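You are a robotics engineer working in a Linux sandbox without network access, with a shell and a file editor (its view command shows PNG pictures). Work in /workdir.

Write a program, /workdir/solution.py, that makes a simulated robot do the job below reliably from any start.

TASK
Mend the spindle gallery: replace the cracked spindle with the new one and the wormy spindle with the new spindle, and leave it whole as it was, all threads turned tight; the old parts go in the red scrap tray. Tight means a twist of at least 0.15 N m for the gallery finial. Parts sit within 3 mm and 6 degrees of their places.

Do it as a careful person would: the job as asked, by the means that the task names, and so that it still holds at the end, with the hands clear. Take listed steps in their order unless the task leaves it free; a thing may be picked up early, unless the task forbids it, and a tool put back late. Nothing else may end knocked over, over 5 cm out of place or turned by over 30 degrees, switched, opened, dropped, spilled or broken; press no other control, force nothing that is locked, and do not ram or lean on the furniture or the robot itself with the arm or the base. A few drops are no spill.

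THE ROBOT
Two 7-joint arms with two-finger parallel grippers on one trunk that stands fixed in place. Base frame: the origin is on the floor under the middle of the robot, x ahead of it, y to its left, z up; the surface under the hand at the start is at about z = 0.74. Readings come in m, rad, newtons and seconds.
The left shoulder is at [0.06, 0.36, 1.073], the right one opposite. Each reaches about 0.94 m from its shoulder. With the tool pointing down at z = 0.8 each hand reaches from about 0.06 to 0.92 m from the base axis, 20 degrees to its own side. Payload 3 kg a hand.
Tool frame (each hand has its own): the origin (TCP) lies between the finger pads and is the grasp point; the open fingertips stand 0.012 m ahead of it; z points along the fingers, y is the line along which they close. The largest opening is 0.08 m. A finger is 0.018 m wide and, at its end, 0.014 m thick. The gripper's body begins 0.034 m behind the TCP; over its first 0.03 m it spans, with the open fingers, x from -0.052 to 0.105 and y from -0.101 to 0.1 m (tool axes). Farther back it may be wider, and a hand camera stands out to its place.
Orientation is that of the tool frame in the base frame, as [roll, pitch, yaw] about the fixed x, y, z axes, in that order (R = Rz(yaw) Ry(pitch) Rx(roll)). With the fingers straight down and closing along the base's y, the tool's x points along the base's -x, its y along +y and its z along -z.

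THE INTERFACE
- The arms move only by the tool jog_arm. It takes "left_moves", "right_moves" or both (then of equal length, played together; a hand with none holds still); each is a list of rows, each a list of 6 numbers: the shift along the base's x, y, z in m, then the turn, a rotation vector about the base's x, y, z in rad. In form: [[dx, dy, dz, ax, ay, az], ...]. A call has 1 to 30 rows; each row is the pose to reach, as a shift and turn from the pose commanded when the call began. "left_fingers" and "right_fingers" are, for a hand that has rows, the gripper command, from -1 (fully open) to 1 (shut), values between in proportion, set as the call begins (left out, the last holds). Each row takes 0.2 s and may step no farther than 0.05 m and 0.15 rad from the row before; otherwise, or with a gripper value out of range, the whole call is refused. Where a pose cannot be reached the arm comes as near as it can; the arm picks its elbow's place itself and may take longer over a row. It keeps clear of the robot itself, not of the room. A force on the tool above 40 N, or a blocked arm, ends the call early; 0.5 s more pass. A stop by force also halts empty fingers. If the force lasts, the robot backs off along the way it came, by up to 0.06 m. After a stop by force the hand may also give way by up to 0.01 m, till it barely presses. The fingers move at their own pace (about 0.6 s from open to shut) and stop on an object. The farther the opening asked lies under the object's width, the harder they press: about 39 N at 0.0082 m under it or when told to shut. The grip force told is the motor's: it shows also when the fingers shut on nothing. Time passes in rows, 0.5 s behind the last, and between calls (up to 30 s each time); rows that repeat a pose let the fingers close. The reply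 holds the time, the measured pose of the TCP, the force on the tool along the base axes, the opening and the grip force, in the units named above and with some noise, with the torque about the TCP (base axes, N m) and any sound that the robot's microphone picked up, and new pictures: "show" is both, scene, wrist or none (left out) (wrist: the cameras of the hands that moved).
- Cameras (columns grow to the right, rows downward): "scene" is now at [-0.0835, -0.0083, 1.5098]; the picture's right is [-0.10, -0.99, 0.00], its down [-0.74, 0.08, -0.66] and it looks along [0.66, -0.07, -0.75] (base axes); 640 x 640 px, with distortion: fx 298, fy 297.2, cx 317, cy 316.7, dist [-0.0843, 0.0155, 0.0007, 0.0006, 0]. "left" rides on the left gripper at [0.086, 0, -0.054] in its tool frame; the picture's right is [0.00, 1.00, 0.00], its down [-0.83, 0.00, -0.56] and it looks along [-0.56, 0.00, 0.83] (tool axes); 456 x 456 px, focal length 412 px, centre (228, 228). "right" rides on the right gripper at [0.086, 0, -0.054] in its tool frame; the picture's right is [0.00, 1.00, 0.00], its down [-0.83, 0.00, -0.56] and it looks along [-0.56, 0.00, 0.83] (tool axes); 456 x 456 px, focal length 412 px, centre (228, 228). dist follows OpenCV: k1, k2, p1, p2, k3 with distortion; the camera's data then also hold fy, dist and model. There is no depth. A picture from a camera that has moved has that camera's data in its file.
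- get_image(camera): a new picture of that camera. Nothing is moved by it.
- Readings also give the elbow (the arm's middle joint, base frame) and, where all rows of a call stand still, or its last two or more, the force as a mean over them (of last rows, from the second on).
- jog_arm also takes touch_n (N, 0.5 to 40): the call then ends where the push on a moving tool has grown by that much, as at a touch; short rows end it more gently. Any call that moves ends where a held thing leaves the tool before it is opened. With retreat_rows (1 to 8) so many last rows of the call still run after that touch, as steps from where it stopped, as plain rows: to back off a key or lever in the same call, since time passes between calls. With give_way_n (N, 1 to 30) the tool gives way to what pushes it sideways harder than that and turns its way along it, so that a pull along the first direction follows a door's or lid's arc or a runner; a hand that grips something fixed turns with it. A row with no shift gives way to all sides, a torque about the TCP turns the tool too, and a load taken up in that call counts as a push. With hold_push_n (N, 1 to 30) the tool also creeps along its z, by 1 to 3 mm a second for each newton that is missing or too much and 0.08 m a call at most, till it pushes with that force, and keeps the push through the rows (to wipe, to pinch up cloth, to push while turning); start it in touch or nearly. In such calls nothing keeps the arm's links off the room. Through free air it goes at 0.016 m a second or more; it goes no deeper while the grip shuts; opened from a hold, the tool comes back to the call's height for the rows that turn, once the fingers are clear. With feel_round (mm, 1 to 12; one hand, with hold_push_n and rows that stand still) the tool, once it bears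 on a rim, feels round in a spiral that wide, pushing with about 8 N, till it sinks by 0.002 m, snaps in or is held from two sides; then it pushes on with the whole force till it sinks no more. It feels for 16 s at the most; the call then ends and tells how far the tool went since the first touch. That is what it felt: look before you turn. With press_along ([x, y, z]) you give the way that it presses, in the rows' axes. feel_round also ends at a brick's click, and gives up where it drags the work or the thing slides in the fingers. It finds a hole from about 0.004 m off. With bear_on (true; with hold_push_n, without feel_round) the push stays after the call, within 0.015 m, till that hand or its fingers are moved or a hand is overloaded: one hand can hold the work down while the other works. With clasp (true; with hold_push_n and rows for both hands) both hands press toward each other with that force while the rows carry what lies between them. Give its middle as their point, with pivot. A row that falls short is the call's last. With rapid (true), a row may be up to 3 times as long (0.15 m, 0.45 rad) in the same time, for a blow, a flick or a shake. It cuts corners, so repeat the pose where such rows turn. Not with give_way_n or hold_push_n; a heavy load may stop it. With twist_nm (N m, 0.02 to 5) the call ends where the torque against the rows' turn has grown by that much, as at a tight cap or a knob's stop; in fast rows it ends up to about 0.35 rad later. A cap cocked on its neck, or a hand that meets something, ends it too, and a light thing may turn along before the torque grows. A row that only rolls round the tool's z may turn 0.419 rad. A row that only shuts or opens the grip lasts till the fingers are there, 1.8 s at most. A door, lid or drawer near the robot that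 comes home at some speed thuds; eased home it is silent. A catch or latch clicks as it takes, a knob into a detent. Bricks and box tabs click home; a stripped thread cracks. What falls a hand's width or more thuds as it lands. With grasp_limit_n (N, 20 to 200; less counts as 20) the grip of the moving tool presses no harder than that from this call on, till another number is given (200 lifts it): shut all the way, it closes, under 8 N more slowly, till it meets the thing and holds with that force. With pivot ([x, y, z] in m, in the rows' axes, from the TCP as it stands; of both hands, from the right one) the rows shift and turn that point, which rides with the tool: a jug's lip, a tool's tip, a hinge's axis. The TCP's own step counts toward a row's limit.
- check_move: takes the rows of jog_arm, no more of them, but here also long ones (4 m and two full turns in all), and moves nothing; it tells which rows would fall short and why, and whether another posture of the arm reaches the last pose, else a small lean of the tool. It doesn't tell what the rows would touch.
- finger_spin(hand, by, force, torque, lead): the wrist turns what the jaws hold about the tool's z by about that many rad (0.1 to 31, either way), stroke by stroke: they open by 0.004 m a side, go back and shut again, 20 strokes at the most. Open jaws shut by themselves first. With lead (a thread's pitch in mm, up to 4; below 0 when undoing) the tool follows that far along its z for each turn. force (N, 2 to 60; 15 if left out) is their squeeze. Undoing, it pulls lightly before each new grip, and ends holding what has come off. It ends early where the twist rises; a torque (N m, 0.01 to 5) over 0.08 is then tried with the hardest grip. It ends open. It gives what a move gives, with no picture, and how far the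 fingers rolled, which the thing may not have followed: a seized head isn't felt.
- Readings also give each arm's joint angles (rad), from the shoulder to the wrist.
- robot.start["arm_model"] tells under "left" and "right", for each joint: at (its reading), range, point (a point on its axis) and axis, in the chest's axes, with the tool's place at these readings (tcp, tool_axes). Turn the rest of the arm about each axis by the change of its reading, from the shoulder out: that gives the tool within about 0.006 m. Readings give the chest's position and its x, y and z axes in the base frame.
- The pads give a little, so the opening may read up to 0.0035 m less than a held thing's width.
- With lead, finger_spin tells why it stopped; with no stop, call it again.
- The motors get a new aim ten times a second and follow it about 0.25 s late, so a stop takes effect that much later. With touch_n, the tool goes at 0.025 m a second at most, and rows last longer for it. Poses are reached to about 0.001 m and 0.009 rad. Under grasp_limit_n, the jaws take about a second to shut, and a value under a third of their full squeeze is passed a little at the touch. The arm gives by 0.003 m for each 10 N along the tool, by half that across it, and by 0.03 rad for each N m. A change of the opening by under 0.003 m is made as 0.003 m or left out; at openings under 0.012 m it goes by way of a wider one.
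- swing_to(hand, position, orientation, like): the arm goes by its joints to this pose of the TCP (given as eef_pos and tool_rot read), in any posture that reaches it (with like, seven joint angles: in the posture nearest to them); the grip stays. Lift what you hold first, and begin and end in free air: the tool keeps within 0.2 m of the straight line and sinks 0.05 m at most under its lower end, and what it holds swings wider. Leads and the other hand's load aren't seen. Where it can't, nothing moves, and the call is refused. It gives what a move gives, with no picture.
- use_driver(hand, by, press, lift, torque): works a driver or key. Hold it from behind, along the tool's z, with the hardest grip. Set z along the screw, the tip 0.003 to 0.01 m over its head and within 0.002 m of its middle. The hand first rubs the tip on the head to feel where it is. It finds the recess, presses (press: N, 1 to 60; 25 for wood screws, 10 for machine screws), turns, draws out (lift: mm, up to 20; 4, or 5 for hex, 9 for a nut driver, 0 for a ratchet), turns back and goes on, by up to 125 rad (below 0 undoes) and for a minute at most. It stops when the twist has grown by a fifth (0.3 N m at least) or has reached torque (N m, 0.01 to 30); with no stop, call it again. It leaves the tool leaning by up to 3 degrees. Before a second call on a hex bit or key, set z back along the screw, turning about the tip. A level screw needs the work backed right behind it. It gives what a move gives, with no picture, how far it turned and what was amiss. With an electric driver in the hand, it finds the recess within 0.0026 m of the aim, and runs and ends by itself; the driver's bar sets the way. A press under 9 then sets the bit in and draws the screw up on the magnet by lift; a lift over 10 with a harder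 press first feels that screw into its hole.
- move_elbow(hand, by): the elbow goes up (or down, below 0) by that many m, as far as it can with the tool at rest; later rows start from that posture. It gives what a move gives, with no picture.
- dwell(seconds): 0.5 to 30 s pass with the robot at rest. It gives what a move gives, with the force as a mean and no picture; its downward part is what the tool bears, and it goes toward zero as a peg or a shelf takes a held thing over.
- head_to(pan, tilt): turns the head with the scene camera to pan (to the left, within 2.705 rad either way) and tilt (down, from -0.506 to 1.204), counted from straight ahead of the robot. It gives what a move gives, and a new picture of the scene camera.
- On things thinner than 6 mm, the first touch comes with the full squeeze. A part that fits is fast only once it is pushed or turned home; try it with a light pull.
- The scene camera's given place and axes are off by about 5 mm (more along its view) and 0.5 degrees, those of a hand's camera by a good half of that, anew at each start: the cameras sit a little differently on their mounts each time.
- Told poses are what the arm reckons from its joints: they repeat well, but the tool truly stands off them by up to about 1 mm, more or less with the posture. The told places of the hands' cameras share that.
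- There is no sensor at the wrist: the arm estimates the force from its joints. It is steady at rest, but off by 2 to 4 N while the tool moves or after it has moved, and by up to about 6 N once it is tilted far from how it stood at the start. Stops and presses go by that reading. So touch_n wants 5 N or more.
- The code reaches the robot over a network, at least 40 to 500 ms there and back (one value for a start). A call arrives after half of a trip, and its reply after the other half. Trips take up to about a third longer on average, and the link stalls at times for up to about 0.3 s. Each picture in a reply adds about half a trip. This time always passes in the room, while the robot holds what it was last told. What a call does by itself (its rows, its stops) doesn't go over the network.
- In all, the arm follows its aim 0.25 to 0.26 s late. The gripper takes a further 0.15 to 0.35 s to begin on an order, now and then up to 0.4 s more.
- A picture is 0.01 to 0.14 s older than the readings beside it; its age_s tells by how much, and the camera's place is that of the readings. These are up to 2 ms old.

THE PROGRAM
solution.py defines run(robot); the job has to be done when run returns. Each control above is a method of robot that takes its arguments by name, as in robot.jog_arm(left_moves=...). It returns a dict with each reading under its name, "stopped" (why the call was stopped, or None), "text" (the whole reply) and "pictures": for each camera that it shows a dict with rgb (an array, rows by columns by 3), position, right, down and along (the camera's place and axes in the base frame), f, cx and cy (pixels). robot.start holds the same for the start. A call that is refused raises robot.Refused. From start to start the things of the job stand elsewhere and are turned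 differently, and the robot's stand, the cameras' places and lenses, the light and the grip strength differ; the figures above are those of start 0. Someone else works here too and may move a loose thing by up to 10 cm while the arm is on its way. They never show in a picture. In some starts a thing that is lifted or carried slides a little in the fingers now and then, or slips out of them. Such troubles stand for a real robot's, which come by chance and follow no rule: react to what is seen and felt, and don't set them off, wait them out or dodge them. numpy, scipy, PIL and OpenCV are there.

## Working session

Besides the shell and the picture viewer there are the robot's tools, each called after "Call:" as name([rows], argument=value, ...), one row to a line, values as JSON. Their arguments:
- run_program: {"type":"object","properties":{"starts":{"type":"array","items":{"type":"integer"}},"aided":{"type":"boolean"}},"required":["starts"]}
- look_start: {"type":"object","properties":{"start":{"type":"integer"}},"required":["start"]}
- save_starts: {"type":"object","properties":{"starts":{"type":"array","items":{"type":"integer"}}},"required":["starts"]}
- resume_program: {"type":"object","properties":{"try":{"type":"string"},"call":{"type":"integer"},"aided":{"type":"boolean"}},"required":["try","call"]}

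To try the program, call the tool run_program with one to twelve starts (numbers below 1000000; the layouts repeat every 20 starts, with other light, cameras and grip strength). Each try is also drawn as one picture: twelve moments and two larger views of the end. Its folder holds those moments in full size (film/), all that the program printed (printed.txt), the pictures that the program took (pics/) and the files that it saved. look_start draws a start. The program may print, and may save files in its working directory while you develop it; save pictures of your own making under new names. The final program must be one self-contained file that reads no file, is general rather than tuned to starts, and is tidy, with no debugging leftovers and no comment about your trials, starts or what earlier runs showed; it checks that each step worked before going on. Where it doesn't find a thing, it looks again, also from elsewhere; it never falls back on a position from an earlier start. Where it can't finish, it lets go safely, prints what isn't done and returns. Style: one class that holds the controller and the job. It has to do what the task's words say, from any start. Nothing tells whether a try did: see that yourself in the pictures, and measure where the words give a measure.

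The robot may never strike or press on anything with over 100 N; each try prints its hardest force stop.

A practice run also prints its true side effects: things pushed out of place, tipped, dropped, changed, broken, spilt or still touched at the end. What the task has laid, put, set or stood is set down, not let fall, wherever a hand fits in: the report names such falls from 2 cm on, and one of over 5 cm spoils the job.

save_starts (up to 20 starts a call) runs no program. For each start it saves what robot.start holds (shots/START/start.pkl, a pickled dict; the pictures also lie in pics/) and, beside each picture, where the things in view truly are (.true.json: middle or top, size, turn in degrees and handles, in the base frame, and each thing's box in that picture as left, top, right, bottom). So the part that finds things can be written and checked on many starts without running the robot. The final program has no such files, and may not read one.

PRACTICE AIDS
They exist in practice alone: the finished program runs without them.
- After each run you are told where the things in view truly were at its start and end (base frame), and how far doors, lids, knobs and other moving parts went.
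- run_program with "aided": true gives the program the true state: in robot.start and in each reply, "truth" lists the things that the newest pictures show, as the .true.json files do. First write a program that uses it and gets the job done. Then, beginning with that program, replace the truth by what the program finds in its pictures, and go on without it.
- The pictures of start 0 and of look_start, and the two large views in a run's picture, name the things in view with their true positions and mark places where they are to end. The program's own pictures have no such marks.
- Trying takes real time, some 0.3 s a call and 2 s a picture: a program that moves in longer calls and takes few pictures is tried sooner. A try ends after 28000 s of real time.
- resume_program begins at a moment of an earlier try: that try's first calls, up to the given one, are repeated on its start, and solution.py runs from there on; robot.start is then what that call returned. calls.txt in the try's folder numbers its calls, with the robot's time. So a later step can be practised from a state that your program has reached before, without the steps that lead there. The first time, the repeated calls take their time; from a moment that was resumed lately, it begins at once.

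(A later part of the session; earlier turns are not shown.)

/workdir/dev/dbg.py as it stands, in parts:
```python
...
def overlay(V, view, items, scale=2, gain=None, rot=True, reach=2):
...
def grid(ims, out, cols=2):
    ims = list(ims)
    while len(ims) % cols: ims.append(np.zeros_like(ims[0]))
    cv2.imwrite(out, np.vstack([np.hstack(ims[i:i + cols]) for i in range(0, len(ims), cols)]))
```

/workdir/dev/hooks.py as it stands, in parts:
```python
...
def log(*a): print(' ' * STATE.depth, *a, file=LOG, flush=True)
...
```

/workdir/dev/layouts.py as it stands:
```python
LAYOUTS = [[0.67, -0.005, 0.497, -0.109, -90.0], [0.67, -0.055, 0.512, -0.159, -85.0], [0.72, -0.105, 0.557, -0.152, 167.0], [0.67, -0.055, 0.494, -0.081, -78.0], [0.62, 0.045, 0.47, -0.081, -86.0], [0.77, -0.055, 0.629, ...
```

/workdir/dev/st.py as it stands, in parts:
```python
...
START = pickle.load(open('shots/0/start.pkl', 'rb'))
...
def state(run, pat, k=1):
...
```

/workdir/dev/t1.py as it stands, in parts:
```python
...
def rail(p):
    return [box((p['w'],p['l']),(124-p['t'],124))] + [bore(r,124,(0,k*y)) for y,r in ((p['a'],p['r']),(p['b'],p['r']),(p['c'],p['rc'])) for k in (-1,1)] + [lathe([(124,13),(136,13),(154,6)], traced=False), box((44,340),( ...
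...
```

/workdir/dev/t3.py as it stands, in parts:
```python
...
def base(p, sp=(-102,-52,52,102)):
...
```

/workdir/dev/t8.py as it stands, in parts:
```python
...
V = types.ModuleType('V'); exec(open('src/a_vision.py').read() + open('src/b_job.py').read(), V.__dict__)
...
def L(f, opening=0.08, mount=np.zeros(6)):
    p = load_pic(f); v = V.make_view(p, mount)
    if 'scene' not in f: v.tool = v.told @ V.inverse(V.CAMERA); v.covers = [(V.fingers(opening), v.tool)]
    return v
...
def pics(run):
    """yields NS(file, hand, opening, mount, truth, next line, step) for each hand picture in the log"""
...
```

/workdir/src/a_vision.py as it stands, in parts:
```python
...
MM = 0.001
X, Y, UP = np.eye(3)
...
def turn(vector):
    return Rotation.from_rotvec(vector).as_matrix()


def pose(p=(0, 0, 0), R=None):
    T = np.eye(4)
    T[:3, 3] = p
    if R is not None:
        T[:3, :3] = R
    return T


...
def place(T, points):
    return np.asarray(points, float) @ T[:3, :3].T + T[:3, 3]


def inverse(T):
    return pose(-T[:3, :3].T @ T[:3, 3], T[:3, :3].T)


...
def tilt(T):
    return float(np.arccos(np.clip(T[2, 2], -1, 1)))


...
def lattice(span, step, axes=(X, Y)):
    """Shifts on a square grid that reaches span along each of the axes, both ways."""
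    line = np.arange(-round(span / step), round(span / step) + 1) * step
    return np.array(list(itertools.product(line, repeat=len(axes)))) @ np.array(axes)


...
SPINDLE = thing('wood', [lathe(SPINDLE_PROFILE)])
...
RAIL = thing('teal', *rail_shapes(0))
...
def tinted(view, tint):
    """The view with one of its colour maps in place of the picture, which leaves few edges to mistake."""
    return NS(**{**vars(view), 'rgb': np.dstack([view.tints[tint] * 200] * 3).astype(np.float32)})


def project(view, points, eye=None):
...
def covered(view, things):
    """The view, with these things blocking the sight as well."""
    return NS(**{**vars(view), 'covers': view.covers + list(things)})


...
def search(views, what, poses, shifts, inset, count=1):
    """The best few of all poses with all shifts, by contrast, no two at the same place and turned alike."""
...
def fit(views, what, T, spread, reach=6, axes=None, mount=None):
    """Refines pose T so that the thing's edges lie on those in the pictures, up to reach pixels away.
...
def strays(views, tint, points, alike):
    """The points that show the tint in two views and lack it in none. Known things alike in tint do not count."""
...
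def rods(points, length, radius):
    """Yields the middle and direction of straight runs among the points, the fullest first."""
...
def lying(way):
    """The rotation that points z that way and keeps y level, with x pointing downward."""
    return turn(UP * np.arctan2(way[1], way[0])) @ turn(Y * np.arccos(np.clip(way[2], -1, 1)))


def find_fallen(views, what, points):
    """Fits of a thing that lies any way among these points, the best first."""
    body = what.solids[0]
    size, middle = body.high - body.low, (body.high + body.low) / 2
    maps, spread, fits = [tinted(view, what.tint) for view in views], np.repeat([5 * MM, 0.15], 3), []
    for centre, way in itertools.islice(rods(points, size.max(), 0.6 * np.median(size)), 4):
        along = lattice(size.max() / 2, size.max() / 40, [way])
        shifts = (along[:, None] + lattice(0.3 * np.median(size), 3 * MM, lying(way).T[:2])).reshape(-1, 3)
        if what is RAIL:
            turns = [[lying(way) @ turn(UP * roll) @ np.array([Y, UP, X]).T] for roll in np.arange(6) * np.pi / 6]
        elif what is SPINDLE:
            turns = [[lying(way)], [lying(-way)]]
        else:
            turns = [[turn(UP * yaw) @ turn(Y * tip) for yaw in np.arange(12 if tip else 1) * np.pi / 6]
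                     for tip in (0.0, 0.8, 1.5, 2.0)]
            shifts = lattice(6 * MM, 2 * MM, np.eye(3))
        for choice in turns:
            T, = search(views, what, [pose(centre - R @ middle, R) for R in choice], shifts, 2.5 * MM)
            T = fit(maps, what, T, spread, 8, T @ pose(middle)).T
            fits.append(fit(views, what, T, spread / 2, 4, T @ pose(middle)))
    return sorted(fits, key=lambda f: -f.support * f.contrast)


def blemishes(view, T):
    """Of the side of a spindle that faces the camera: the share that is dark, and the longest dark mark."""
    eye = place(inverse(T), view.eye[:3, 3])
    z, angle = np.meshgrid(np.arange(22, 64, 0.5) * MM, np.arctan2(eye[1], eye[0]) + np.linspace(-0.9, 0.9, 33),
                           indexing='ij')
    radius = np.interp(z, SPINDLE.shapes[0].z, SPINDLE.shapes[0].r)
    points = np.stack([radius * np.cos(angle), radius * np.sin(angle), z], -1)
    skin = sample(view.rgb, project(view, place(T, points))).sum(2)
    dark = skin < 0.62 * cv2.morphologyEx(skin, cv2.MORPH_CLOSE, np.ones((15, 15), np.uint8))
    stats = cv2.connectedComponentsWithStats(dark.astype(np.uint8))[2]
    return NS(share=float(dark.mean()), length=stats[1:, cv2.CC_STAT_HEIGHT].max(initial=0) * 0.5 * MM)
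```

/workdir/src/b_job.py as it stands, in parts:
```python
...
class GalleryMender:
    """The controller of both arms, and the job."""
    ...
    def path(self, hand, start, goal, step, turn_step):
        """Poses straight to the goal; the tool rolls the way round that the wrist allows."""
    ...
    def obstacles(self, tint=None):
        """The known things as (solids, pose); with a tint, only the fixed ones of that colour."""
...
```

```bash
cd /workdir && sed -n 845,945p runs/022_start62/log.txt | grep -vE "fit|check" | python3 -c "
import sys,re
for l in sys.stdin:
    l=l.rstrip()
    if ' pic ' in l:
        a,_,b=l.partition('|'); l=a+'|'+';'.join(x for x in b.split(';') if re.search('finial|scrap|base',x))
    l=re.sub(r' q \[.*?\]','',l); l=re.sub(r'(?<![0-9])0\.','.',l).replace('  ',' ')
    print(l[:230])
"; sed -n 933,939p runs/022_start62/log.txt | cut -c1-260
```

```text
  DROP finial <[ .619 -.0707 .845 ] h34.4 t.2>
   #367 796.5s jog_ r n11 -> [.6996, -.0981, .909] [-3.141, -.005, -3.03] F [-1.5, 1.6, .9] Tz .09 o .0 26.4
   #368 798.1s dwel r n0 {'seconds': 1.0} -> [.6996, -.0981, .909] [-3.141, -.005, -3.03] F [-1.4, 1.6, .9] Tz .09 o .0 26.3
  XX start_finial the finial slipped out of the right hand
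  #369 799.9s jog_ r n4 {'touch_n': 20} -> [.6994, -.0983, .939] [-3.141, -.005, -3.03] F [-1.4, -.1, -1.0] Tz -.21 o .0 26.0
 > track_finial
  > find right finial
  > look_round right [ .6992 -.0981 .7405]
   > park right
    #370 802.9s jog_ r n12 -> [.4195, -.4095, 1.0995] [3.136, .005, -3.135] F [-1.6, .5, 1.1] Tz -.07 o .0 26.6
    #371 807.5s swin r n0 {'position': [.42, -.41, 1.1], 'orientation': [3.141592653589793, .0, 3.141592653589793], 'like': [.6, -.75, -.6, 2.55, -.45, 1.27, .3]} -> [.4195, -.4098, 1.1005] [-3.14, .0, 3.14] F [-2.2, .3, -1.3] Tz 
    #372 808.9s jog_ r n1 {'right_fingers': -1.0} -> [.4197, -.4097, 1.1004] [-3.14, .0, 3.142] F [-2.0, .2, -1.4] Tz .01 o .0795 .0
    #373 811.2s jog_ r n9 -> [.5343, -.0981, 1.0317] [-3.138, .098, 3.14] F [-1.9, -.2, -.6] Tz .03 o .0795 .1
    #374 pic right | finial [.633, -.072, .755] y-88 t0; red scrap tray [.55, -.149, .757] y166 t0; base [.719, -.105, .817] y-90 t0
    #375 815.1s jog_ r n11 -> [.6625, .0349, 1.0481] [3.134, .0, 1.841] F [-1.6, -.3, -1.5] Tz .12 o .0795 .1
    #376 pic right | finial [.633, -.072, .755] y-88 t0; base [.719, -.105, .817] y-90 t0; red scrap tray [.55, -.149, .757] y166 t0
    #377 818.3s jog_ r n12 -> [.6915, -.0881, 1.0768] [-3.096, -.408, 3.023] F [-2.4, -.3, 1.3] Tz -.03 o .0795 .1 !! right hand out of reach, approached as far as the arm can: row 12 (row 12: the arm is stretched; short by .011 m
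    #378 pic right | finial [.633, -.072, .755] y-88 t0; base [.719, -.105, .817] y-90 t0; red scrap tray [.55, -.149, .757] y166 t0
    #379 822.7s jog_ r n14 -> [.689, -.2365, 1.0473] [-3.136, .0, -1.639] F [-2.4, 1.1, .2] Tz .0 o .0795 .1
    #380 pic right | finial [.633, -.072, .755] y-88 t0; base [.719, -.105, .817] y-90 t0; red scrap tray [.55, -.149, .757] y166 t0
  < look_round [4]
  < find <[ .6327 -.073  .7411] h.0 t.0>
 > seek_tray right
  > seek right scrap tray red <[ .5503 -.1501 .7405] h75.5 t.0> [-1.5708 -1.309 -1.0472 -.7854 -.5236 -.2618 .   .2618 .5236 .7854 1.0472 1.309 ]
   #381 828.7s jog_ r n13 -> [.4715, -.1503, 1.0281] [3.138, -.145, -3.141] F [-.2, .9, -.1] Tz .18 o .0795 .1
   #382 pic right | finial [.633, -.072, .755] y-88 t0; red scrap tray [.55, -.149, .757] y166 t0; base [.719, -.105, .817] y-90 t0
  < locate <[ .5503 -.1502 .7405] h75.6 t.0> s.88 c.80
  < seek <[ .5503 -.1502 .7405] h75.6 t.0>
 > start_finial
  > hold right finial
  > pick_up right finial
   > park right
    #383 831.9s jog_ r n7 -> [.4206, -.4085, 1.1009] [-3.142, -.005, 3.138] F [-2.7, .2, .5] Tz .11 o .0795 .1
    #384 834.0s swin r n0 {'position': [.42, -.41, 1.1], 'orientation': [3.141592653589793, .0, 3.141592653589793], 'like': [.6, -.75, -.6, 2.55, -.45, 1.27, .3]} -> [.4204, -.4102, 1.1004] [-3.141, .003, 3.138] F [-1.3, -.5, 1.1]
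   > plan_grip right finial <[ .6327 -.073  .7411] h.0 t.0>
   > shove_clear right finial <[ .6327 -.073  .7411] h.0 t.0>
   > plan_shove right finial <[ .6327 -.073  .7411] h.0 t.0>
   < plan_shove [2]
    #386 840.7s jog_ r n1 {'right_fingers': 1.0} -> [.4201, -.4102, 1.1003] [-3.141, .003, 3.138] F [-1.2, -.2, .6] Tz .12 o .0 23.5
    #387 843.7s jog_ r n12 -> [.6604, -.071, .922] [-3.136, .377, 2.883] F [-2.1, .2, .4] Tz -.06 o .0 23.0
    #388 844.9s jog_ r n3 -> [.6607, -.0724, .8078] [3.136, .382, 2.878] F [-1.6, 1.1, 1.2] Tz -.03 o .0 23.5
   > come_down right <[ .6604 -.0718 .7673] h165.0 t158.2>
     #389 846.8s jog_ r n4 {'touch_n': 7} -> [.6601, -.0717, .7751] [3.136, .381, 2.88] F [-2.2, 1.2, .3] Tz -.24 o .0 23.1
     #390 848.2s jog_ r n4 {'touch_n': 6} -> [.66, -.072, .7668] [-3.135, .375, 2.883] F [-1.5, .4, .4] Tz .0 o .0 23.6
   < come_down False
    #391 850.8s jog_ r n10 {'touch_n': 8} -> [.6212, -.0717, .7685] [-3.135, .375, 2.885] F [-.7, 1.0, .0] Tz -.16 o .0 23.6
    #392 851.7s jog_ r n2 -> [.6213, -.0722, .8181] [-3.135, .375, 2.885] F [-1.0, .4, -.3] Tz -.26 o .0 23.4
   > find right finial
   > look_round right [ .6327 -.073  .7405]
    > park right
     #393 852.9s jog_ r n3 -> [.6209, -.0715, .9226] [-3.135, .375, 2.885] F [-.7, 1.3, -.5] Tz -.04 o .0 23.2
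     #394 856.5s jog_ r n11 -> [.421, -.4093, 1.0999] [-3.138, .004, 3.136] F [-1.8, 1.2, 1.1] Tz -.16 o .0 23.7
     #395 858.6s jog_ r n1 {'right_fingers': -1.0} -> [.4208, -.4106, 1.1] [-3.138, .004, 3.136] F [-2.0, .9, .4] Tz -.17 o .0798 .1
     #396 861.0s jog_ r n9 -> [.4667, -.0719, 1.032] [-3.138, .096, -3.138] F [-.8, -.2, .9] Tz -.06 o .0798 .0
     #397 pic right | finial [.607, -.067, .755] y-90 t0; red scrap tray [.55, -.149, .757] y166 t0; base [.719, -.105, .817] y-90 t0
     #398 864.0s jog_ r n11 -> [.596, .0594, 1.0475] [3.14, .002, 1.843] F [-1.6, .0, .5] Tz .0 o .0798 .1
     #399 pic right | finial [.607, -.067, .755] y-90 t0; base [.719, -.105, .817] y-90 t0; red scrap tray [.55, -.149, .757] y166 t0
     #400 867.1s jog_ r n12 -> [.6279, -.0727, 1.0807] [3.136, -.449, -3.14] F [-2.2, .8, -.3] Tz .21 o .0798 .1
     #401 pic right | finial [.607, -.067, .755] y-90 t0; base [.719, -.105, .817] y-90 t0; red scrap tray [.55, -.149, .757] y166 t0
     #402 870.6s jog_ r n13 -> [.6231, -.2114, 1.0473] [-3.141, .0, -1.646] F [-2.1, .5, -.1] Tz .16 o .0798 .1
     #403 pic right | finial [.607, -.067, .755] y-90 t0; base [.719, -.105, .817] y-90 t0; red scrap tray [.55, -.149, .757] y166 t0
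   < look_round [4]
   < find <[ .6073 -.0685 .7403] h.0 t.0>
   > park right
    #404 876.0s jog_ r n12 -> [.421, -.4096, 1.1] [-3.141, .0, 3.14] F [-3.8, -.1, -.8] Tz -.07 o .0798 .0
    #405 878.3s swin r n0 {'position': [.42, -.41, 1.1], 'orientation': [3.141592653589793, .0, 3.141592653589793], 'like': [.6, -.75, -.6, 2.55, -.45, 1.27, .3]} -> [.4199, -.4093, 1.0997] [-3.14, .0, 3.14] F [-1.9, .7, -.6] Tz -
   > plan_grip right finial <[ .6073 -.0685 .7403] h.0 t.0>
   > shove_clear right finial <[ .6073 -.0685 .7403] h.0 t.0>
   > plan_shove right finial <[ .6073 -.0685 .7403] h.0 t.0>
    XX plan_shove there is no getting at the finial where it lies
  #406 884.4s jog_ r n4 {'touch_n': 20} -> [.4199, -.4102, 1.1303] [-3.14, .002, 3.14] F [-.4, -.9, -.4] Tz -.1 o .0798 .0
 > track_finial
  > find right finial
  > look_round right [ .6073 -.0685 .7405]
   > park right
     > park right
        #404 876.0s jog_ r n12  -> [0.421, -0.4096, 1.1] [-3.141, 0.0, 3.14] F [-3.8, -0.1, -0.8] Tz -0.07 o 0.0798 0.0 q [0.2, -0.6, -0.3, 2.6, -0.2, 1.2, 0.0]
        #405 878.3s swin r n0 {'position': [0.42, -0.41, 1.1], 'orientation': [3.141592653589793, 0.0, 3.141592653589793], 'like': [0.6, -0.75, -0.6, 2.55, -0.45, 1.27, 0.3]} -> [0.4199, -0.4093, 1.0997] [-3.14, 0.0, 3.14] F [-1.9, 0.7, -0.6] Tz -0.1 o 0.0798 
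     > plan_grip right finial <[ 0.6073 -0.0685  0.7403] h0.0 t0.0>
     > shove_clear right finial <[ 0.6073 -0.0685  0.7403] h0.0 t0.0>
      > plan_shove right finial <[ 0.6073 -0.0685  0.7403] h0.0 t0.0>
       XX plan_shove there is no getting at the finial where it lies
```

```bash
cd /workdir && timeout 500 python3 dev/t15.py 022_start62,5,finial 022_start65,1,finial 2>&1 | tail; cat dev/t16.py; cat dev/t8.py
```

```text
Traceback (most recent call last):
  File "/workdir/dev/t15.py", line 16, in <module>
    j, hand, part, T = case(run, int(k), kind); S = V.inverse(j.base) @ T @ part.shaft; t = time.time()
                       ~~~~^^^^^^^^^^^^^^^^^^^
  File "/workdir/dev/t15.py", line 10, in case
    pickle.dump([x for x in fs if np.linalg.norm(x.T[:3, 3] - j.found[0]) < 0.01][0].T, open(f, 'wb'))
                ~~~~~~~~~~~~~~~~~~~~~~~~~~~~~~~~~~~~~~~~~~~~~~~~~~~~~~~~~~~~~~~~~^^^
IndexError: list index out of range
"""synthetic drops near the gallery"""
exec(open('dev/st.py').read())
from multiprocessing import Pool
def job(n):
    gx, gy, tx, ty, th = LAYOUTS[n]
    j = V.GalleryMender(V.NS(start=START, check_move=None)); j.holder, j.fitter = 'right', 'left'; j.can_visit = lambda *a: True
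    j.rail.shaft = V.pose(R=np.array([-V.UP, -V.X, V.Y]).T); j.base = V.pose([gx, gy, 0.752]); j.rail.home = j.finial.home = False
    j.tray = V.pose([tx, ty, 0.74], V.turn(V.UP * np.radians(th + 90))); j.stand = V.pose([gx - 0.155, gy + 0.16, 0.74])
    return j
def one(a):
    kind, seed = a; r = np.random.default_rng(seed); j = job(seed % 20); t = time.time()
    for _ in range(1000):
        if kind == 'spindle':
            part, hand = V.make_spindle('old', True), 'left'; j.filled = [-102, -52, 52]
            ang = np.pi / 2 + r.normal() * 0.15 + np.pi * r.integers(2); way = V.turn(V.UP * ang) @ V.X
            c = np.array([r.uniform(55, 75) * (1 if r.random() < 0.25 else -1), r.uniform(-130, 160), -2]) * MM
            T = j.base @ V.pose(c - 0.044 * way, V.lying(way))
        else:
            part, hand = j.rail, 'right'; j.stocked = [] if r.random() < 0.5 else j.stocked; edge = r.random() < 0.4
            T = j.base @ V.pose(np.array([r.uniform(52, 100) * (1 if r.random() < 0.3 else -1), r.uniform(-150, 30), 5 if edge else -5]) * MM, V.turn(V.UP * r.normal() * 0.15) @ V.turn(V.Y * edge * np.pi / 2))
        if V.gaps(V.place(T, V.skin(part.what.solids) * 0.97), j.obstacles()).min() > 0: break
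    else: return 'none'
    loc = lambda P: (V.place(V.inverse(j.base), P[:3, 3]) * 1e3).round().astype(int)
    out = '%d %s %s: ' % (seed, loc(T @ V.at(z=44 * (kind == 'spindle'))), 'edge' if kind == 'rail' and edge else '')
    p = j.plan_grip(hand, part, T)
    if p: return out + 'grip %s hold %.0f yaw %.1f lean %.2f %.0fs' % (loc(p.goal), (V.inverse(part.shaft) @ p.grip)[2, 3] * 1e3, V.tool_yaw(p.goal), V.grip_lean(p.goal), time.time() - t)
    t1 = time.time()
    try: a, b = j.plan_shove(hand, part, T)
    except RuntimeError: return out + 'NO DRAG %.0fs %.0fs' % (t1 - t, time.time() - t1)
    return out + 'drag %s by %s yaw %.1f lean %.2f %.0fs %.0fs' % (loc(a), (b * 1e3).round()[:2], V.tool_yaw(a), V.grip_lean(a), t1 - t, time.time() - t1)
if __name__ == '__main__':
    with Pool(2) as Pl:
        for x in Pl.imap(one, [(sys.argv[1], i) for i in range(int(sys.argv[2]))]): print(x, flush=True)
import sys, re, time; sys.path.insert(0,'dev')
from dbg import *
import types
V = types.ModuleType('V'); exec(open('src/a_vision.py').read() + open('src/b_job.py').read(), V.__dict__)
from layouts import LAYOUTS
MM = 0.001
def L(f, opening=0.08, mount=np.zeros(6)):
    p = load_pic(f); v = V.make_view(p, mount)
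    if 'scene' not in f: v.tool = v.told @ V.inverse(V.CAMERA); v.covers = [(V.fingers(opening), v.tool)]
    return v
def G(run):
    n = int(run.split('start')[1]) % 20
    return V.pose([LAYOUTS[n][0], LAYOUTS[n][1], 0.752])
def pics(run):
    """yields NS(file, hand, opening, mount, truth, next line, step) for each hand picture in the log"""
    lines = open(run + '/log.txt').read().split('\n'); n = dict(left=0, right=0); op = dict(left=.08, right=.08); mount = dict(left=np.zeros(6), right=np.zeros(6))
    files = {h: sorted(glob.glob(run + '/pics/*_%s.png' % h))[1:] for h in n}; cal = None; steps = []
    for i, l in enumerate(lines):
        m = re.search(r's (?:jog_|fing) ([lr]) .* o ([\d.]+) ', l)
        if m: op['left' if m[1] == 'l' else 'right'] = float(m[2])
        m = re.match(r'( *)> (\w+)(.*)', l)
        if m:
            steps = [s for s in steps if s[0] < len(m[1])] + [(len(m[1]), m[2])]
            if m[2] == 'calibrate': cal = m[3].split()[0]
        m = re.search(r'< mount \[(.*?)\]', l)
        if m: mount[cal] = np.array(m[1].split(), float)
        m = re.search(r'( *)#(\d+) pic (left|right) \|(.*)', l)
        if m:
            h = m[3]; tr = [(t[0].strip(), np.array(eval(t[1])), int(t[2]), int(t[3])) for t in re.findall(r'([a-z ]+) (\[.*?\]) y(-?\d+) t(-?\d+)', m[4])]
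            if n[h] < len(files[h]):
                yield V.NS(file=files[h][n[h]], call=int(m[2]), hand=h, opening=op[h], mount=mount[h].copy(), truth=tr, next=lines[i + 1], steps=[s[1] for s in steps if s[0] < len(m[1]) - 1], run=run)
            n[h] += 1
def view_of(p): return L(p.file, p.opening, p.mount)
def tinted(v, t): return V.NS(**{**vars(v), 'rgb': np.dstack([v.tints[t] * 200] * 3).astype('float32')})
```

```bash
cd /workdir && grep -nE "XX|DROP|< find|> find" runs/022_start67/log.txt | cut -c1-170 | head -20; cat dev/pf.py; cat dev/dbg.py | head -40
```

```text
317:   > find left cracked spindle
349:   < find <[ 0.4677 -0.159   0.7553] h-131.2 t91.2>
407:    DROP new spindle <[0.6725 0.0493 0.7996] h-0.1 t0.2>
479:   DROP wormy spindle <[ 0.609  -0.0983  0.7974] h0.1 t0.2>
482:   XX scrap_spindle the wormy spindle slipped out of the left hand
492:   > find left wormy spindle
673:    XX find the wormy spindle is not to be found
682:   > find left wormy spindle
774:   < find <[ 0.4633 -0.1615  0.7651] h-134.2 t93.4>
903:   DROP top rail <[ 0.6304 -0.1275  0.9128] h0.1 t0.1>
906:   XX lower_rail the top rail slipped out of the right hand
912:     > find right top rail
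974:     < find <[ 0.5662 -0.0915  0.7584] h-52.3 t89.9>
992:     > find right top rail
1055:     < find <[ 0.5645 -0.187   0.758 ] h-13.0 t89.7>
1093:     > find right top rail
1157:     < find <[ 0.6501 -0.6042  0.7479] h179.4 t177.4>
exec(open('dev/t8.py').read())
run = sorted(glob.glob('runs/*%s*' % sys.argv[1]))[-1]; want = list(map(int, sys.argv[2:]))
print(*[p.file for p in pics(run) if p.call in want])
import json, glob, cv2, numpy as np
def load_pic(path):
    path = path[:-4] if path.endswith('.png') else path
    d = json.load(open(path + '.json'))
    d['rgb'] = cv2.imread(path + '.png')[..., ::-1].copy()
    return d
def overlay(V, view, items, scale=2, gain=None, rot=True, reach=2):
    im = view.rgb.copy()
    if gain is None: gain = min(2.5, 200 / np.percentile(im, 90))
    im = cv2.resize(np.clip(im * gain, 0, 255).astype('uint8')[..., ::-1].copy(), None, fx=scale, fy=scale, interpolation=cv2.INTER_CUBIC)
    for what, T in items:
        m = V.trace(view, what, T)
        if not len(m.points): continue
        off, sure = V.find_edges(view, m, reach)
        for p, o, s in zip(m.pixels, off, sure):
            col = (255, 0, 255) if (abs(o) < 1 and s > 0.3) else (0, 0, 255) if s > 0.3 else (255, 80, 0)
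            cv2.circle(im, tuple(np.round(((p + 0.5) * scale - 0.5) * 16).astype(int)), 12, col, -1, cv2.LINE_AA, 4)
    return cv2.rotate(im, cv2.ROTATE_180) if rot else im
def grid(ims, out, cols=2):
    ims = list(ims)
    while len(ims) % cols: ims.append(np.zeros_like(ims[0]))
    cv2.imwrite(out, np.vstack([np.hstack(ims[i:i + cols]) for i in range(0, len(ims), cols)]))
```

```bash
cd /workdir && sed -n 492,512p runs/022_start67/log.txt | grep pic | cut -c1-330; cat > dev/t19.py <<'EOF'
exec(open('dev/st.py').read())
run = sorted(glob.glob('runs/*%s*' % sys.argv[1]))[-1]
j = state(sys.argv[1], r'< look_round', int(sys.argv[2]))
print(j.files, j.filled, j.stocked); print([t for t in j.truth if 'sp' in t[0]])
grid([overlay(V, v, [], scale=1, rot=False) for v in j.table_views], 'pics/x.png')
EOF
grep -n "< look_round" runs/022_start67/log.txt | head; python3 dev/t19.py 022_start67 3
```

```text
       #252 pic left | sp [0.515, 0.135, 0.808] y-90 t0; sp [0.67, -0.003, 0.818] y-90 t0; sp [0.67, 0.048, 0.818] y-90 t0; sp [0.671, -0.158, 0.818] y-90 t0; top rail [0.67, -0.605, 0.786] y-90 t0; finial [0.471, 0.006, 0.755] y-121 t0; cracked sp [0.499, -0.127, 0.754] y-43 t91; wormy sp [0.629, -0.123, 0.769] y-105 t62; red s
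       #254 pic left | sp [0.515, 0.135, 0.808] y-90 t0; sp [0.67, -0.003, 0.818] y-90 t0; sp [0.67, 0.048, 0.818] y-90 t0; sp [0.671, -0.158, 0.818] y-90 t0; top rail [0.67, -0.605, 0.786] y-90 t0; finial [0.471, 0.006, 0.755] y-121 t0; cracked sp [0.499, -0.127, 0.754] y-43 t91; wormy sp [0.629, -0.123, 0.769] y-105 t62; red s
       #256 pic left | sp [0.515, 0.135, 0.808] y-90 t0; sp [0.67, -0.003, 0.818] y-90 t0; sp [0.67, 0.048, 0.818] y-90 t0; sp [0.671, -0.158, 0.818] y-90 t0; top rail [0.67, -0.605, 0.786] y-90 t0; finial [0.471, 0.006, 0.755] y-121 t0; cracked sp [0.499, -0.127, 0.754] y-43 t91; wormy sp [0.629, -0.123, 0.769] y-105 t62; base 
       #258 pic left | sp [0.515, 0.135, 0.808] y-90 t0; sp [0.67, -0.003, 0.818] y-90 t0; sp [0.67, 0.048, 0.818] y-90 t0; sp [0.671, -0.158, 0.818] y-90 t0; top rail [0.67, -0.605, 0.786] y-90 t0; finial [0.471, 0.006, 0.755] y-121 t0; cracked sp [0.499, -0.127, 0.754] y-43 t91; wormy sp [0.629, -0.123, 0.769] y-105 t62; base 
128:  < look_round [4]
332:    < look_round [4]
505:    < look_round [4]
536:    < look_round [4]
566:    < look_round [4]
596:    < look_round [4]
626:    < look_round [4]
656:    < look_round [4]
696:    < look_round [4]
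727:    < look_round [4]
['runs/022_start67/pics/286_left.png', 'runs/022_start67/pics/288_left.png', 'runs/022_start67/pics/290_left.png', 'runs/022_start67/pics/292_left.png'] [-102, 52, 102] [-30]
[('sp', array([0.515, 0.135, 0.808]), -90, 0), ('sp', array([ 0.67 , -0.003,  0.818]), -90, 0), ('sp', array([0.67 , 0.048, 0.818]), -90, 0), ('sp', array([ 0.671, -0.158,  0.818]), -90, 0), ('cracked sp', array([ 0.499, -0.127,  0.754]), -43, 91), ('wormy sp', array([ 0.629, -0.123,  0.769]), -105, 62)]
```

View /workdir/pics/x.png

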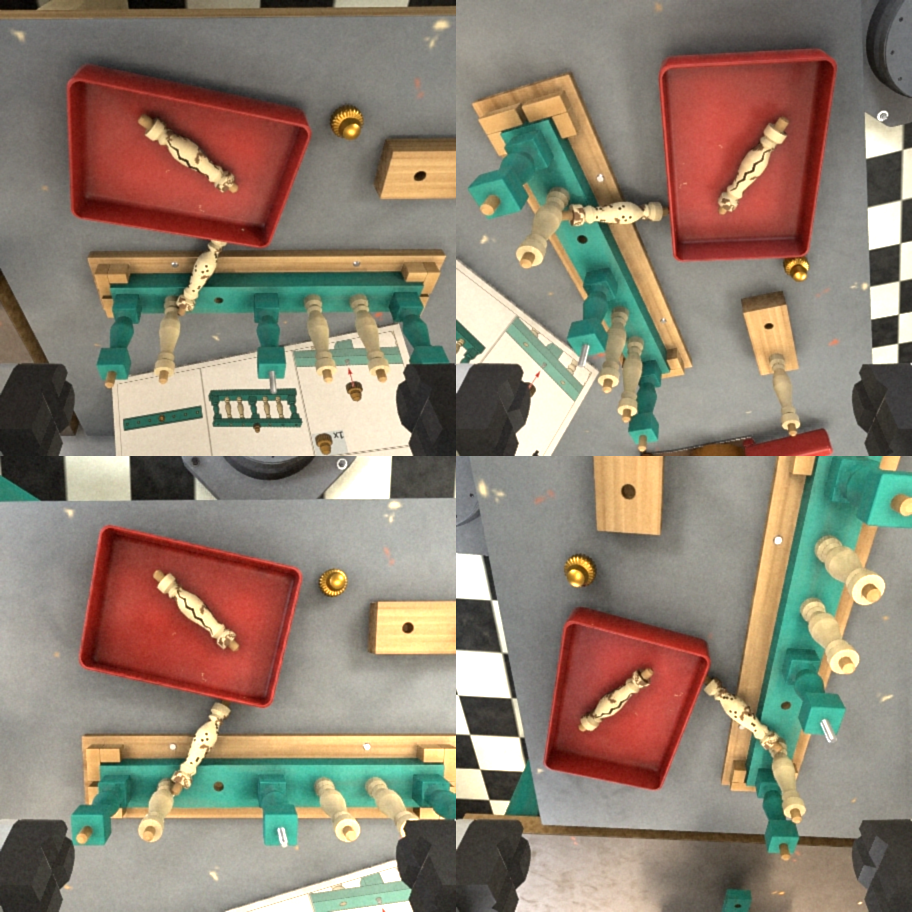

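```bash
cd /workdir && cat > dev/t19.py <<'EOF'
exec(open('dev/st.py').read())
run = sorted(glob.glob('runs/*%s*' % sys.argv[1]))[-1]
j = state(sys.argv[1], r'< look_round', int(sys.argv[2]))
print([t for t in j.truth if ' sp' in t[0]])
room = (V.lattice(0.26, 5 * MM)[:, None] + np.arange(5, 165, 5)[:, None] * MM * V.UP).reshape(-1, 3)
spot = np.array([0.6, -0.1, j.table]); what = V.SPINDLE
pts = V.strays(j.table_views, 'wood', spot + room, j.obstacles('wood')); print(len(pts))
for c, w in itertools.islice(V.rods(pts, 0.11, 0.0126), 8): print('rod', c.round(3), w.round(2))
fs = V.find_fallen(j.table_views, what, pts)
for f in fs: print(V.place(f.T, V.UP * 0.044).round(3), f.T[:3, 2].round(2), 's%.2f c%.2f' % (f.support, f.contrast))
v = j.table_views[0]
lv = np.log(cv2.GaussianBlur(v.rgb, (0, 0), 0.7) + 8); hue = lv[..., :2] - lv[..., 1:]
for name, (u, w) in dict(sp=(200, 277), sp2=(186, 155), board=(300, 258), board2=(130, 258), sound=(316, 330), table=(60, 250), stand=(420, 160)).items(): print(name, hue[w, u].round(2), v.rgb[w, u].round())
EOF
python3 dev/t19.py 022_start67 3
```

```text
[('cracked sp', array([ 0.499, -0.127,  0.754]), -43, 91), ('wormy sp', array([ 0.629, -0.123,  0.769]), -105, 62)]
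645
rod [ 0.494 -0.132  0.756] [ 0.68  0.73 -0.01]
rod [ 0.74  -0.354  0.753] [1.   0.02 0.04]
rod [ 0.59  -0.106  0.755] [ 0.98 -0.19  0.07]
rod [ 0.772 -0.348  0.762] [ 0.86 -0.27 -0.43]
rod [ 0.685 -0.34   0.769] [0.75 0.39 0.54]
rod [ 0.505 -0.118  0.768] [ 0.68  0.72 -0.15]
rod [ 0.67  -0.331  0.781] [0.73 0.36 0.58]
rod [ 0.368 -0.2    0.817] [-0.1   0.97  0.23]
[ 0.498 -0.127  0.755] [ 0.68  0.73 -0.02] s0.78 c0.75
[ 0.498 -0.128  0.754] [-0.68 -0.73  0.03] s0.64 c0.62
[ 0.774 -0.359  0.751] [1.   0.06 0.03] s0.41 c0.34
[ 0.773 -0.36   0.75 ] [-1.   -0.06 -0.04] s0.31 c0.34
[ 0.784 -0.362  0.752] [ 0.87 -0.28 -0.41] s0.30 c0.22
[ 0.57  -0.103  0.756] [ 0.98 -0.16  0.1 ] s0.30 c0.21
[ 0.569 -0.103  0.756] [-0.99  0.16 -0.06] s0.28 c0.22
[ 0.784 -0.359  0.756] [-0.86  0.31  0.41] s0.26 c0.21
sp [0.13 0.29] [164. 144. 108.]
sp2 [0.12 0.3 ] [165. 145. 105.]
board [0.2  0.38] [144. 116.  76.]
board2 [0.22 0.35] [126. 101.  70.]
sound [0.11 0.27] [112.  99.  74.]
table [0.03 0.05] [81. 79. 74.]
stand [0.22 0.41] [147. 116.  75.]
```

```bash
cd /workdir && cat > dev/t20.py <<'EOF'
"""collects the spindle searches of earlier runs, with the truth"""
exec(open('dev/st.py').read())
import os
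cases = []
for run in sorted(glob.glob('runs/0*')):
    if int(run[5:8]) < int(sys.argv[1]) or not os.path.exists(run + '/log.txt'): continue
    lines = open(run + '/log.txt').read().split('\n'); k = 0; name = None; first = False
    for l in lines:
        s = l.strip()
        if s.startswith('> find'): name = s; first = True
        if s.startswith('> count_scrap'): name = 'spindle'; first = True
        if s.startswith('> look_round'): spot = np.array(re.search(r'\[(.*)\]', s)[1].split(), float)
        if s.startswith('< look_round'):
            k += 1
            if name and 'spindle' in name and first:
                try: j = state(run[5:], r'< look_round', k)
                except Exception as e: print(run, k, repr(e)); continue
                ps = [p for p in pics(run) if p.file in j.files]
                loose = {t[0] + str(t[1].round(2)): t for p in ps for t in p.truth if re.search(r'sp$', t[0]) and t[3] > 15}
                cases.append(dict(run=run[5:], k=k, spot=spot, files=j.files, mounts=[p.mount for p in ps], base=j.base, stand=j.stand, tray=j.tray, filled=j.filled, stocked=j.stocked, finial=j.finial.T, loose=list(loose.values())))
            first = False
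pickle.dump(cases, open('dev/cases.pkl', 'wb')); print(len(cases), sum(len(c['loose']) for c in cases))
EOF
time python3 dev/t20.py 17 | tail -5
```

```text
109 192
real	0m21.468s
user	0m20.318s
sys	0m0.377s
```

```bash
cd /workdir && python3 - <<'EOF'
import re
s = open('src/a_vision.py').read()
old = s[s.index('def find_fallen('):s.index('def blemishes(')]
new = '''def find_fallen(views, what, points):
    """Fits of a thing that lies any way among these points, the best first."""
    body = what.solids[0]
    size, middle = body.high - body.low, (body.high + body.low) / 2
    maps, spread, fits = [tinted(view, what.tint) for view in views], np.repeat([5 * MM, 0.15], 3), []
    for centre, way in itertools.islice(rods(points, size.max(), 0.6 * np.median(size)), RODS):
        along = lattice(size.max() / 2, size.max() / 40, [way])
        shifts = (along[:, None] + lattice(0.3 * np.median(size), 3 * MM, lying(way).T[:2])).reshape(-1, 3)
        if what is RAIL:
            turns = [[lying(way) @ turn(UP * roll) @ np.array([Y, UP, X]).T] for roll in np.arange(6) * np.pi / 6]
        elif what is SPINDLE:
            turns = [[lying(way)], [lying(-way)]]
        else:
            turns = [[turn(UP * yaw) @ turn(Y * tip) for yaw in np.arange(12 if tip else 1) * np.pi / 6]
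                     for tip in (0.0, 0.8, 1.5, 2.0)]
            shifts = lattice(6 * MM, 2 * MM, np.eye(3))
        for choice in turns:
            T, = search(views, what, [pose(centre - R @ middle, R) for R in choice], shifts, 2.5 * MM)
            T = fit(maps, what, T, spread, 8, T @ pose(middle)).T
            fits.append(fit(views, what, T, spread / 2, 4, T @ pose(middle)))
    return sorted(fits, key=lambda f: -f.support * f.contrast)


'''
EOF
cat > dev/t21.py <<'EOF'
"""scores the search for loose spindles on the collected cases"""
exec(open('dev/st.py').read())
from multiprocessing import Pool
CASES = pickle.load(open('dev/cases.pkl', 'rb'))
def setup(c):
    j = V.GalleryMender(V.NS(start=START, check_move=None)); j.holder, j.fitter = 'right', 'left'
    j.base, j.stand, j.tray, j.filled, j.stocked = c['base'], c['stand'], c['tray'], c['filled'], c['stocked']
    j.table = j.base[2, 3] - 0.012; j.rail.home = j.finial.home = False; j.finial.T = c['finial']
    return j, [V.covered(L(f, 0.08, m), j.obstacles()) for f, m in zip(c['files'], c['mounts'])]
ROOM = (V.lattice(0.26, 5 * MM)[:, None] + np.arange(5, 165, 5)[:, None] * MM * V.UP).reshape(-1, 3)
def one(i):
    c = CASES[i]; j, views = setup(c); t = time.time()
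    pts = V.strays(views, 'wood', c['spot'] + ROOM, j.obstacles('wood'))
    fs = V.find_fallen(views, V.SPINDLE, pts)
    rows = []
    for f in fs:
        m = V.place(f.T, V.UP * 0.044); d = [np.linalg.norm(m - x[1]) for x in c['loose']] + [9]
        k = int(np.argmin(d)); rev = k < len(c['loose']) and abs(np.degrees(V.tilt(f.T)) - c['loose'][k][3])
        rows.append(dict(T=f.T, s=f.support, c=f.contrast, k=k, d=d[k], dt=rev))
    return dict(i=i, rows=rows, n=len(pts), t=time.time() - t)
if __name__ == '__main__':
    which = [i for i, c in enumerate(CASES) if len(sys.argv) < 3 or any(a in c['run'] for a in sys.argv[2:])]
    with Pool(2) as Pl: out = Pl.map(one, which)
    pickle.dump(out, open(sys.argv[1], 'wb'))
EOF
time python3 dev/t21.py /tmp/r0.pkl
cat > dev/t22.py <<'EOF'
exec(open('dev/st.py').read())
CASES = pickle.load(open('dev/cases.pkl', 'rb')); out = pickle.load(open(sys.argv[1], 'rb')); best = []; ghosts = []
def overlap(A, B):
    p = V.place(V.inverse(A) @ B, np.outer([20, 44, 68], V.UP * MM)); return np.median(np.hypot(np.hypot(p[:, 0], p[:, 1]), p[:, 2] - np.clip(p[:, 2], 0, 0.088)))
for o in out:
    c = CASES[o['i']]; kept = []
    for r in o['rows']:
        if r['s'] > 0.4 and r['c'] > 0.2 and all(overlap(k['T'], r['T']) > 0.014 for k in kept): kept.append(r)
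    for k, x in enumerate(c['loose']):
        rs = [r for r in kept if r['k'] == k and r['d'] < 0.006]; far = np.linalg.norm(x[1][:2] - c['spot'][:2])
        if not rs or rs[0]['s'] < 0.62: print('miss' if not rs else 'weak %.2f %.2f' % (rs[0]['s'], rs[0]['c']), o['i'], c['run'], c['k'], x[0], (V.place(V.inverse(c['base']), x[1]) * 1e3).round(), x[3], 'far %.2f' % far, o['n'])
        else: best.append((rs[0]['s'], rs[0]['c'], rs[0]['d']))
    for r in kept:
        if r['d'] >= 0.006 and r['s'] > 0.48: print('ghost', o['i'], c['run'], c['k'], V.place(r['T'], V.UP * 0.044).round(3), 's%.2f c%.2f d%.3f' % (r['s'], r['c'], r['d']))
print(len(best), np.percentile(best, [0, 5, 50, 100], axis=0).round(3).tolist(), 'time', np.mean([o['t'] for o in out]))
EOF
python3 dev/t22.py /tmp/r0.pkl
```

```text
ghost 5 019_start63 3 [0.676 0.132 0.754] s0.52 c0.36 d0.281
miss 10 019_start64 3 cracked sp [-162. -154.    2.] 91 far 0.05 6386
miss 10 019_start64 3 wormy sp [-155. -106.    2.] 91 far 0.05 6386
ghost 10 019_start64 3 [ 0.299 -0.248  0.761] s0.52 c0.37 d0.213
weak 0.47 0.68 12 019_start67 3 cracked sp [-172.  -74.    2.] 91 far 0.05 1261
miss 12 019_start67 3 wormy sp [-41. -36.  18.] 61 far 0.09 1261
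ghost 12 019_start67 3 [ 0.593 -0.101  0.774] s0.56 c0.35 d0.037
miss 13 019_start67 12 wormy sp [-41. -36.  18.] 61 far 0.09 791
ghost 13 019_start67 12 [ 0.592 -0.113  0.717] s0.53 c0.39 d0.069
ghost 14 019_start67 17 [ 0.476 -0.12   0.771] s0.53 c0.60 d0.020
ghost 15 019_start68 2 [0.516 0.016 0.796] s0.75 c0.64 d9.000
ghost 17 019_start69 2 [ 0.808 -0.368  0.742] s0.53 c0.39 d0.284
ghost 17 019_start69 2 [ 0.416 -0.298  0.796] s0.53 c0.32 d0.184
miss 18 019_start69 3 cracked sp [-140. -162.    2.] 91 far 0.07 1336
miss 18 019_start69 3 wormy sp [-150. -130.    2.] 91 far 0.05 1336
miss 25 020_start61 6 wormy sp [-156. -126.    2.] 91 far 0.27 1146
ghost 25 020_start61 6 [ 0.531 -0.153  0.736] s0.63 c0.37 d0.038
miss 26 020_start61 7 cracked sp [-180.  -75.    2.] 91 far 0.23 1058
miss 26 020_start61 7 wormy sp [-156. -126.    2.] 91 far 0.27 1058
ghost 26 020_start61 7 [ 0.49  -0.127  0.762] s0.64 c0.41 d0.009
miss 27 020_start61 8 wormy sp [-156. -126.    2.] 91 far 0.27 1101
miss 28 020_start61 9 cracked sp [-180.  -75.    2.] 91 far 0.23 1122
miss 28 020_start61 9 wormy sp [-156. -126.    2.] 91 far 0.27 1122
ghost 33 020_start64 4 [ 0.714 -0.27   0.742] s0.51 c0.28 d0.300
miss 35 020_start64 6 cracked sp [-160. -157.    2.] 91 far 0.40 477
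miss 35 020_start64 6 wormy sp [-155. -106.    2.] 91 far 0.35 477
miss 39 020_start67 5 cracked sp [-170.  -70.    1.] 91 far 0.38 503
miss 39 020_start67 5 wormy sp [-146. -108.    1.] 91 far 0.39 503
ghost 40 020_start68 2 [0.516 0.015 0.796] s0.80 c0.58 d9.000
ghost 42 020_start68 4 [ 0.463 -0.167  0.773] s0.51 c0.46 d0.020
ghost 44 020_start69 4 [ 0.415 -0.295  0.798] s0.51 c0.30 d0.182
miss 47 020_start70 5 cracked sp [-173. -156.    2.] 91 far 0.30 321
ghost 47 020_start70 5 [ 0.66  -0.119  0.742] s0.59 c0.38 d0.219
ghost 47 020_start70 5 [0.659 0.08  0.741] s0.61 c0.28 d0.099
ghost 47 020_start70 5 [ 0.453 -0.114  0.768] s0.51 c0.33 d0.050
ghost 54 021_start41 2 [ 0.504 -0.173  0.768] s0.53 c0.61 d0.018
ghost 54 021_start41 2 [ 0.577 -0.37   0.742] s0.50 c0.37 d0.207
ghost 54 021_start41 2 [ 0.751 -0.356  0.764] s0.49 c0.20 d0.299
miss 55 021_start41 3 cracked sp [-156. -117.    2.] 91 far 0.04 2979
miss 55 021_start41 3 wormy sp [-171.  -79.    2.] 91 far 0.05 2979
ghost 55 021_start41 3 [ 0.509 -0.17   0.763] s0.51 c0.48 d0.011
ghost 55 021_start41 3 [ 0.489 -0.136  0.77 ] s0.54 c0.36 d0.019
miss 59 021_start51 5 cracked sp [-171. -135.    1.] 91 far 0.06 1333
miss 59 021_start51 5 wormy sp [-186. -115.    1.] 91 far 0.05 1333
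ghost 61 021_start53 3 [ 0.692 -0.313  0.748] s0.51 c0.26 d0.297
miss 75 022_start39 5 cracked sp [-176. -141.    1.] 91 far 0.38 972
miss 75 022_start39 5 wormy sp [-133. -103.    1.] 91 far 0.35 972
miss 76 022_start39 6 cracked sp [-176. -141.    1.] 91 far 0.39 1097
miss 76 022_start39 6 wormy sp [-133. -103.    1.] 91 far 0.36 1097
miss 77 022_start39 7 cracked sp [-176. -141.    1.] 91 far 0.29 1791
ghost 80 022_start61 3 [ 0.736 -0.367  0.747] s0.53 c0.41 d0.295
ghost 80 022_start61 3 [ 0.613 -0.367  0.746] s0.52 c0.36 d0.218
miss 81 022_start61 4 cracked sp [-156. -116.    2.] 91 far 0.04 2168
miss 81 022_start61 4 wormy sp [-171.  -82.    2.] 91 far 0.05 2168
ghost 81 022_start61 4 [ 0.694 -0.367  0.747] s0.55 c0.40 d0.264
ghost 81 022_start61 4 [ 0.492 -0.14   0.765] s0.51 c0.35 d0.013
ghost 81 022_start61 4 [ 0.585 -0.369  0.742] s0.50 c0.36 d0.209
miss 90 022_start64 4 cracked sp [-155. -153.    2.] 91 far 0.03 1243
miss 90 022_start64 4 wormy sp [-161. -107.    2.] 91 far 0.05 1243
ghost 90 022_start64 4 [ 0.454 -0.064  0.764] s0.52 c0.34 d0.012
miss 92 022_start64 6 cracked sp [-155. -153.    2.] 91 far 0.44 433
miss 92 022_start64 6 wormy sp [-161. -107.    2.] 91 far 0.40 433
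ghost 96 022_start68 2 [0.514 0.02  0.796] s0.78 c0.57 d9.000
miss 99 022_start68 5 cracked sp [-157. -111.    2.] 91 far 0.32 612
miss 103 022_start71 4 wormy sp [-125.  -28.   -3.] 91 far 0.10 3041
miss 105 022_start71 6 cracked sp [-177. -133.    1.] 91 far 0.39 468
miss 105 022_start71 6 wormy sp [-121.  -38.   -3.] 91 far 0.29 468
miss 106 022_start71 7 wormy sp [-121.  -38.   -3.] 91 far 0.16 2015
ghost 106 022_start71 7 [ 0.545 -0.086  0.761] s0.64 c0.49 d0.013
miss 108 022_start71 9 cracked sp [-177. -133.    1.] 91 far 0.30 1004
153 [[0.661, 0.348, 0.001], [0.723, 0.516, 0.001], [0.824, 0.649, 0.002], [0.951, 0.812, 0.006]] time 3.4591430633439932
real	3m20.516s
user	6m28.442s
sys	0m1.497s
```

```bash
cd /workdir && cat > dev/t23.py <<'EOF'
exec(open('dev/t21.py').read().split("if __name__")[0])
i = int(sys.argv[1]); c = CASES[i]; j, views = setup(c)
print(c['run'], [(x[0], x[1]) for x in c['loose']])
pts = V.strays(views, 'wood', c['spot'] + ROOM, j.obstacles('wood')); print(len(pts))
for cc, w in itertools.islice(V.rods(pts, 0.11, 0.0126), 8): print('rod', cc.round(3), w.round(2))
fs = V.find_fallen(views, V.SPINDLE, pts)
for f in fs[:6]: print(V.place(f.T, V.UP * 0.044).round(3), f.T[:3, 2].round(2), 's%.2f c%.2f' % (f.support, f.contrast))
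ims = []
for v in views:
    im = overlay(V, v, [(V.SPINDLE, fs[0].T)], scale=1, rot=False)
    for p in V.project(v, pts): cv2.circle(im, tuple(p.round().astype(int)), 0, (255, 0, 0), -1)
    ims.append(im)
grid(ims, 'pics/x.png')
EOF
python3 dev/t23.py 90; python3 dev/t23.py 55
```

```text
022_start64 [('cracked sp', array([ 0.465, -0.107,  0.754])), ('wormy sp', array([ 0.46 , -0.061,  0.754]))]
1243
rod [ 0.464 -0.089  0.755] [ 0.35 -0.94 -0.05]
rod [ 0.462 -0.1    0.769] [ 0.5  -0.84 -0.2 ]
rod [ 0.459 -0.059  0.753] [ 0.59 -0.81 -0.03]
rod [ 0.7   -0.272  0.75 ] [1.   0.02 0.07]
rod [ 0.454 -0.085  0.76 ] [ 0.78 -0.44  0.44]
rod [ 0.336 -0.269  0.748] [ 1.   -0.02 -0.  ]
rod [ 0.303 -0.171  0.83 ] [0.14 0.71 0.69]
rod [ 0.453 -0.072  0.782] [ 0.41 -0.89  0.21]
[ 0.454 -0.064  0.764] [-0.45  0.87 -0.2 ] s0.52 c0.34
[ 0.454 -0.065  0.765] [ 0.43 -0.87  0.23] s0.51 c0.31
[ 0.47  -0.109  0.77 ] [ 0.44 -0.82 -0.37] s0.39 c0.26
[ 0.47  -0.108  0.77 ] [-0.45  0.81  0.37] s0.40 c0.24
[ 0.471 -0.104  0.763] [-0.4   0.9   0.18] s0.44 c0.22
[ 0.476 -0.101  0.759] [ 0.29 -0.96 -0.04] s0.41 c0.22
021_start41 [('cracked sp', array([ 0.515, -0.173,  0.754])), ('wormy sp', array([ 0.5  , -0.135,  0.754]))]
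2979
rod [ 0.501 -0.161  0.757] [-0.03 -1.   -0.04]
rod [ 0.514 -0.159  0.765] [ 0.55  0.75 -0.37]
rod [ 0.32  -0.25   0.862] [ 0.37 -0.49 -0.79]
rod [ 0.484 -0.153  0.771] [-0.15 -0.87 -0.47]
rod [ 0.702 -0.356  0.774] [ 0.63 -0.38 -0.68]
rod [ 0.361 -0.317  0.781] [ 0.43 -0.63 -0.65]
rod [ 0.659 -0.367  0.751] [1.   0.03 0.08]
rod [ 0.516 -0.14   0.751] [-0.    1.   -0.02]
[ 0.509 -0.17   0.763] [ 0.54  0.82 -0.19] s0.51 c0.48
[ 0.489 -0.136  0.77 ] [0.11 0.9  0.43] s0.54 c0.36
[ 0.51  -0.166  0.769] [-0.55 -0.76  0.35] s0.41 c0.35
[ 0.486 -0.152  0.763] [-0.1  -0.91 -0.39] s0.44 c0.29
[ 0.5   -0.17   0.755] [ 0.05  1.   -0.  ] s0.46 c0.23
[ 0.332 -0.257  0.844] [-0.34  0.56  0.75] s0.32 c0.21
```

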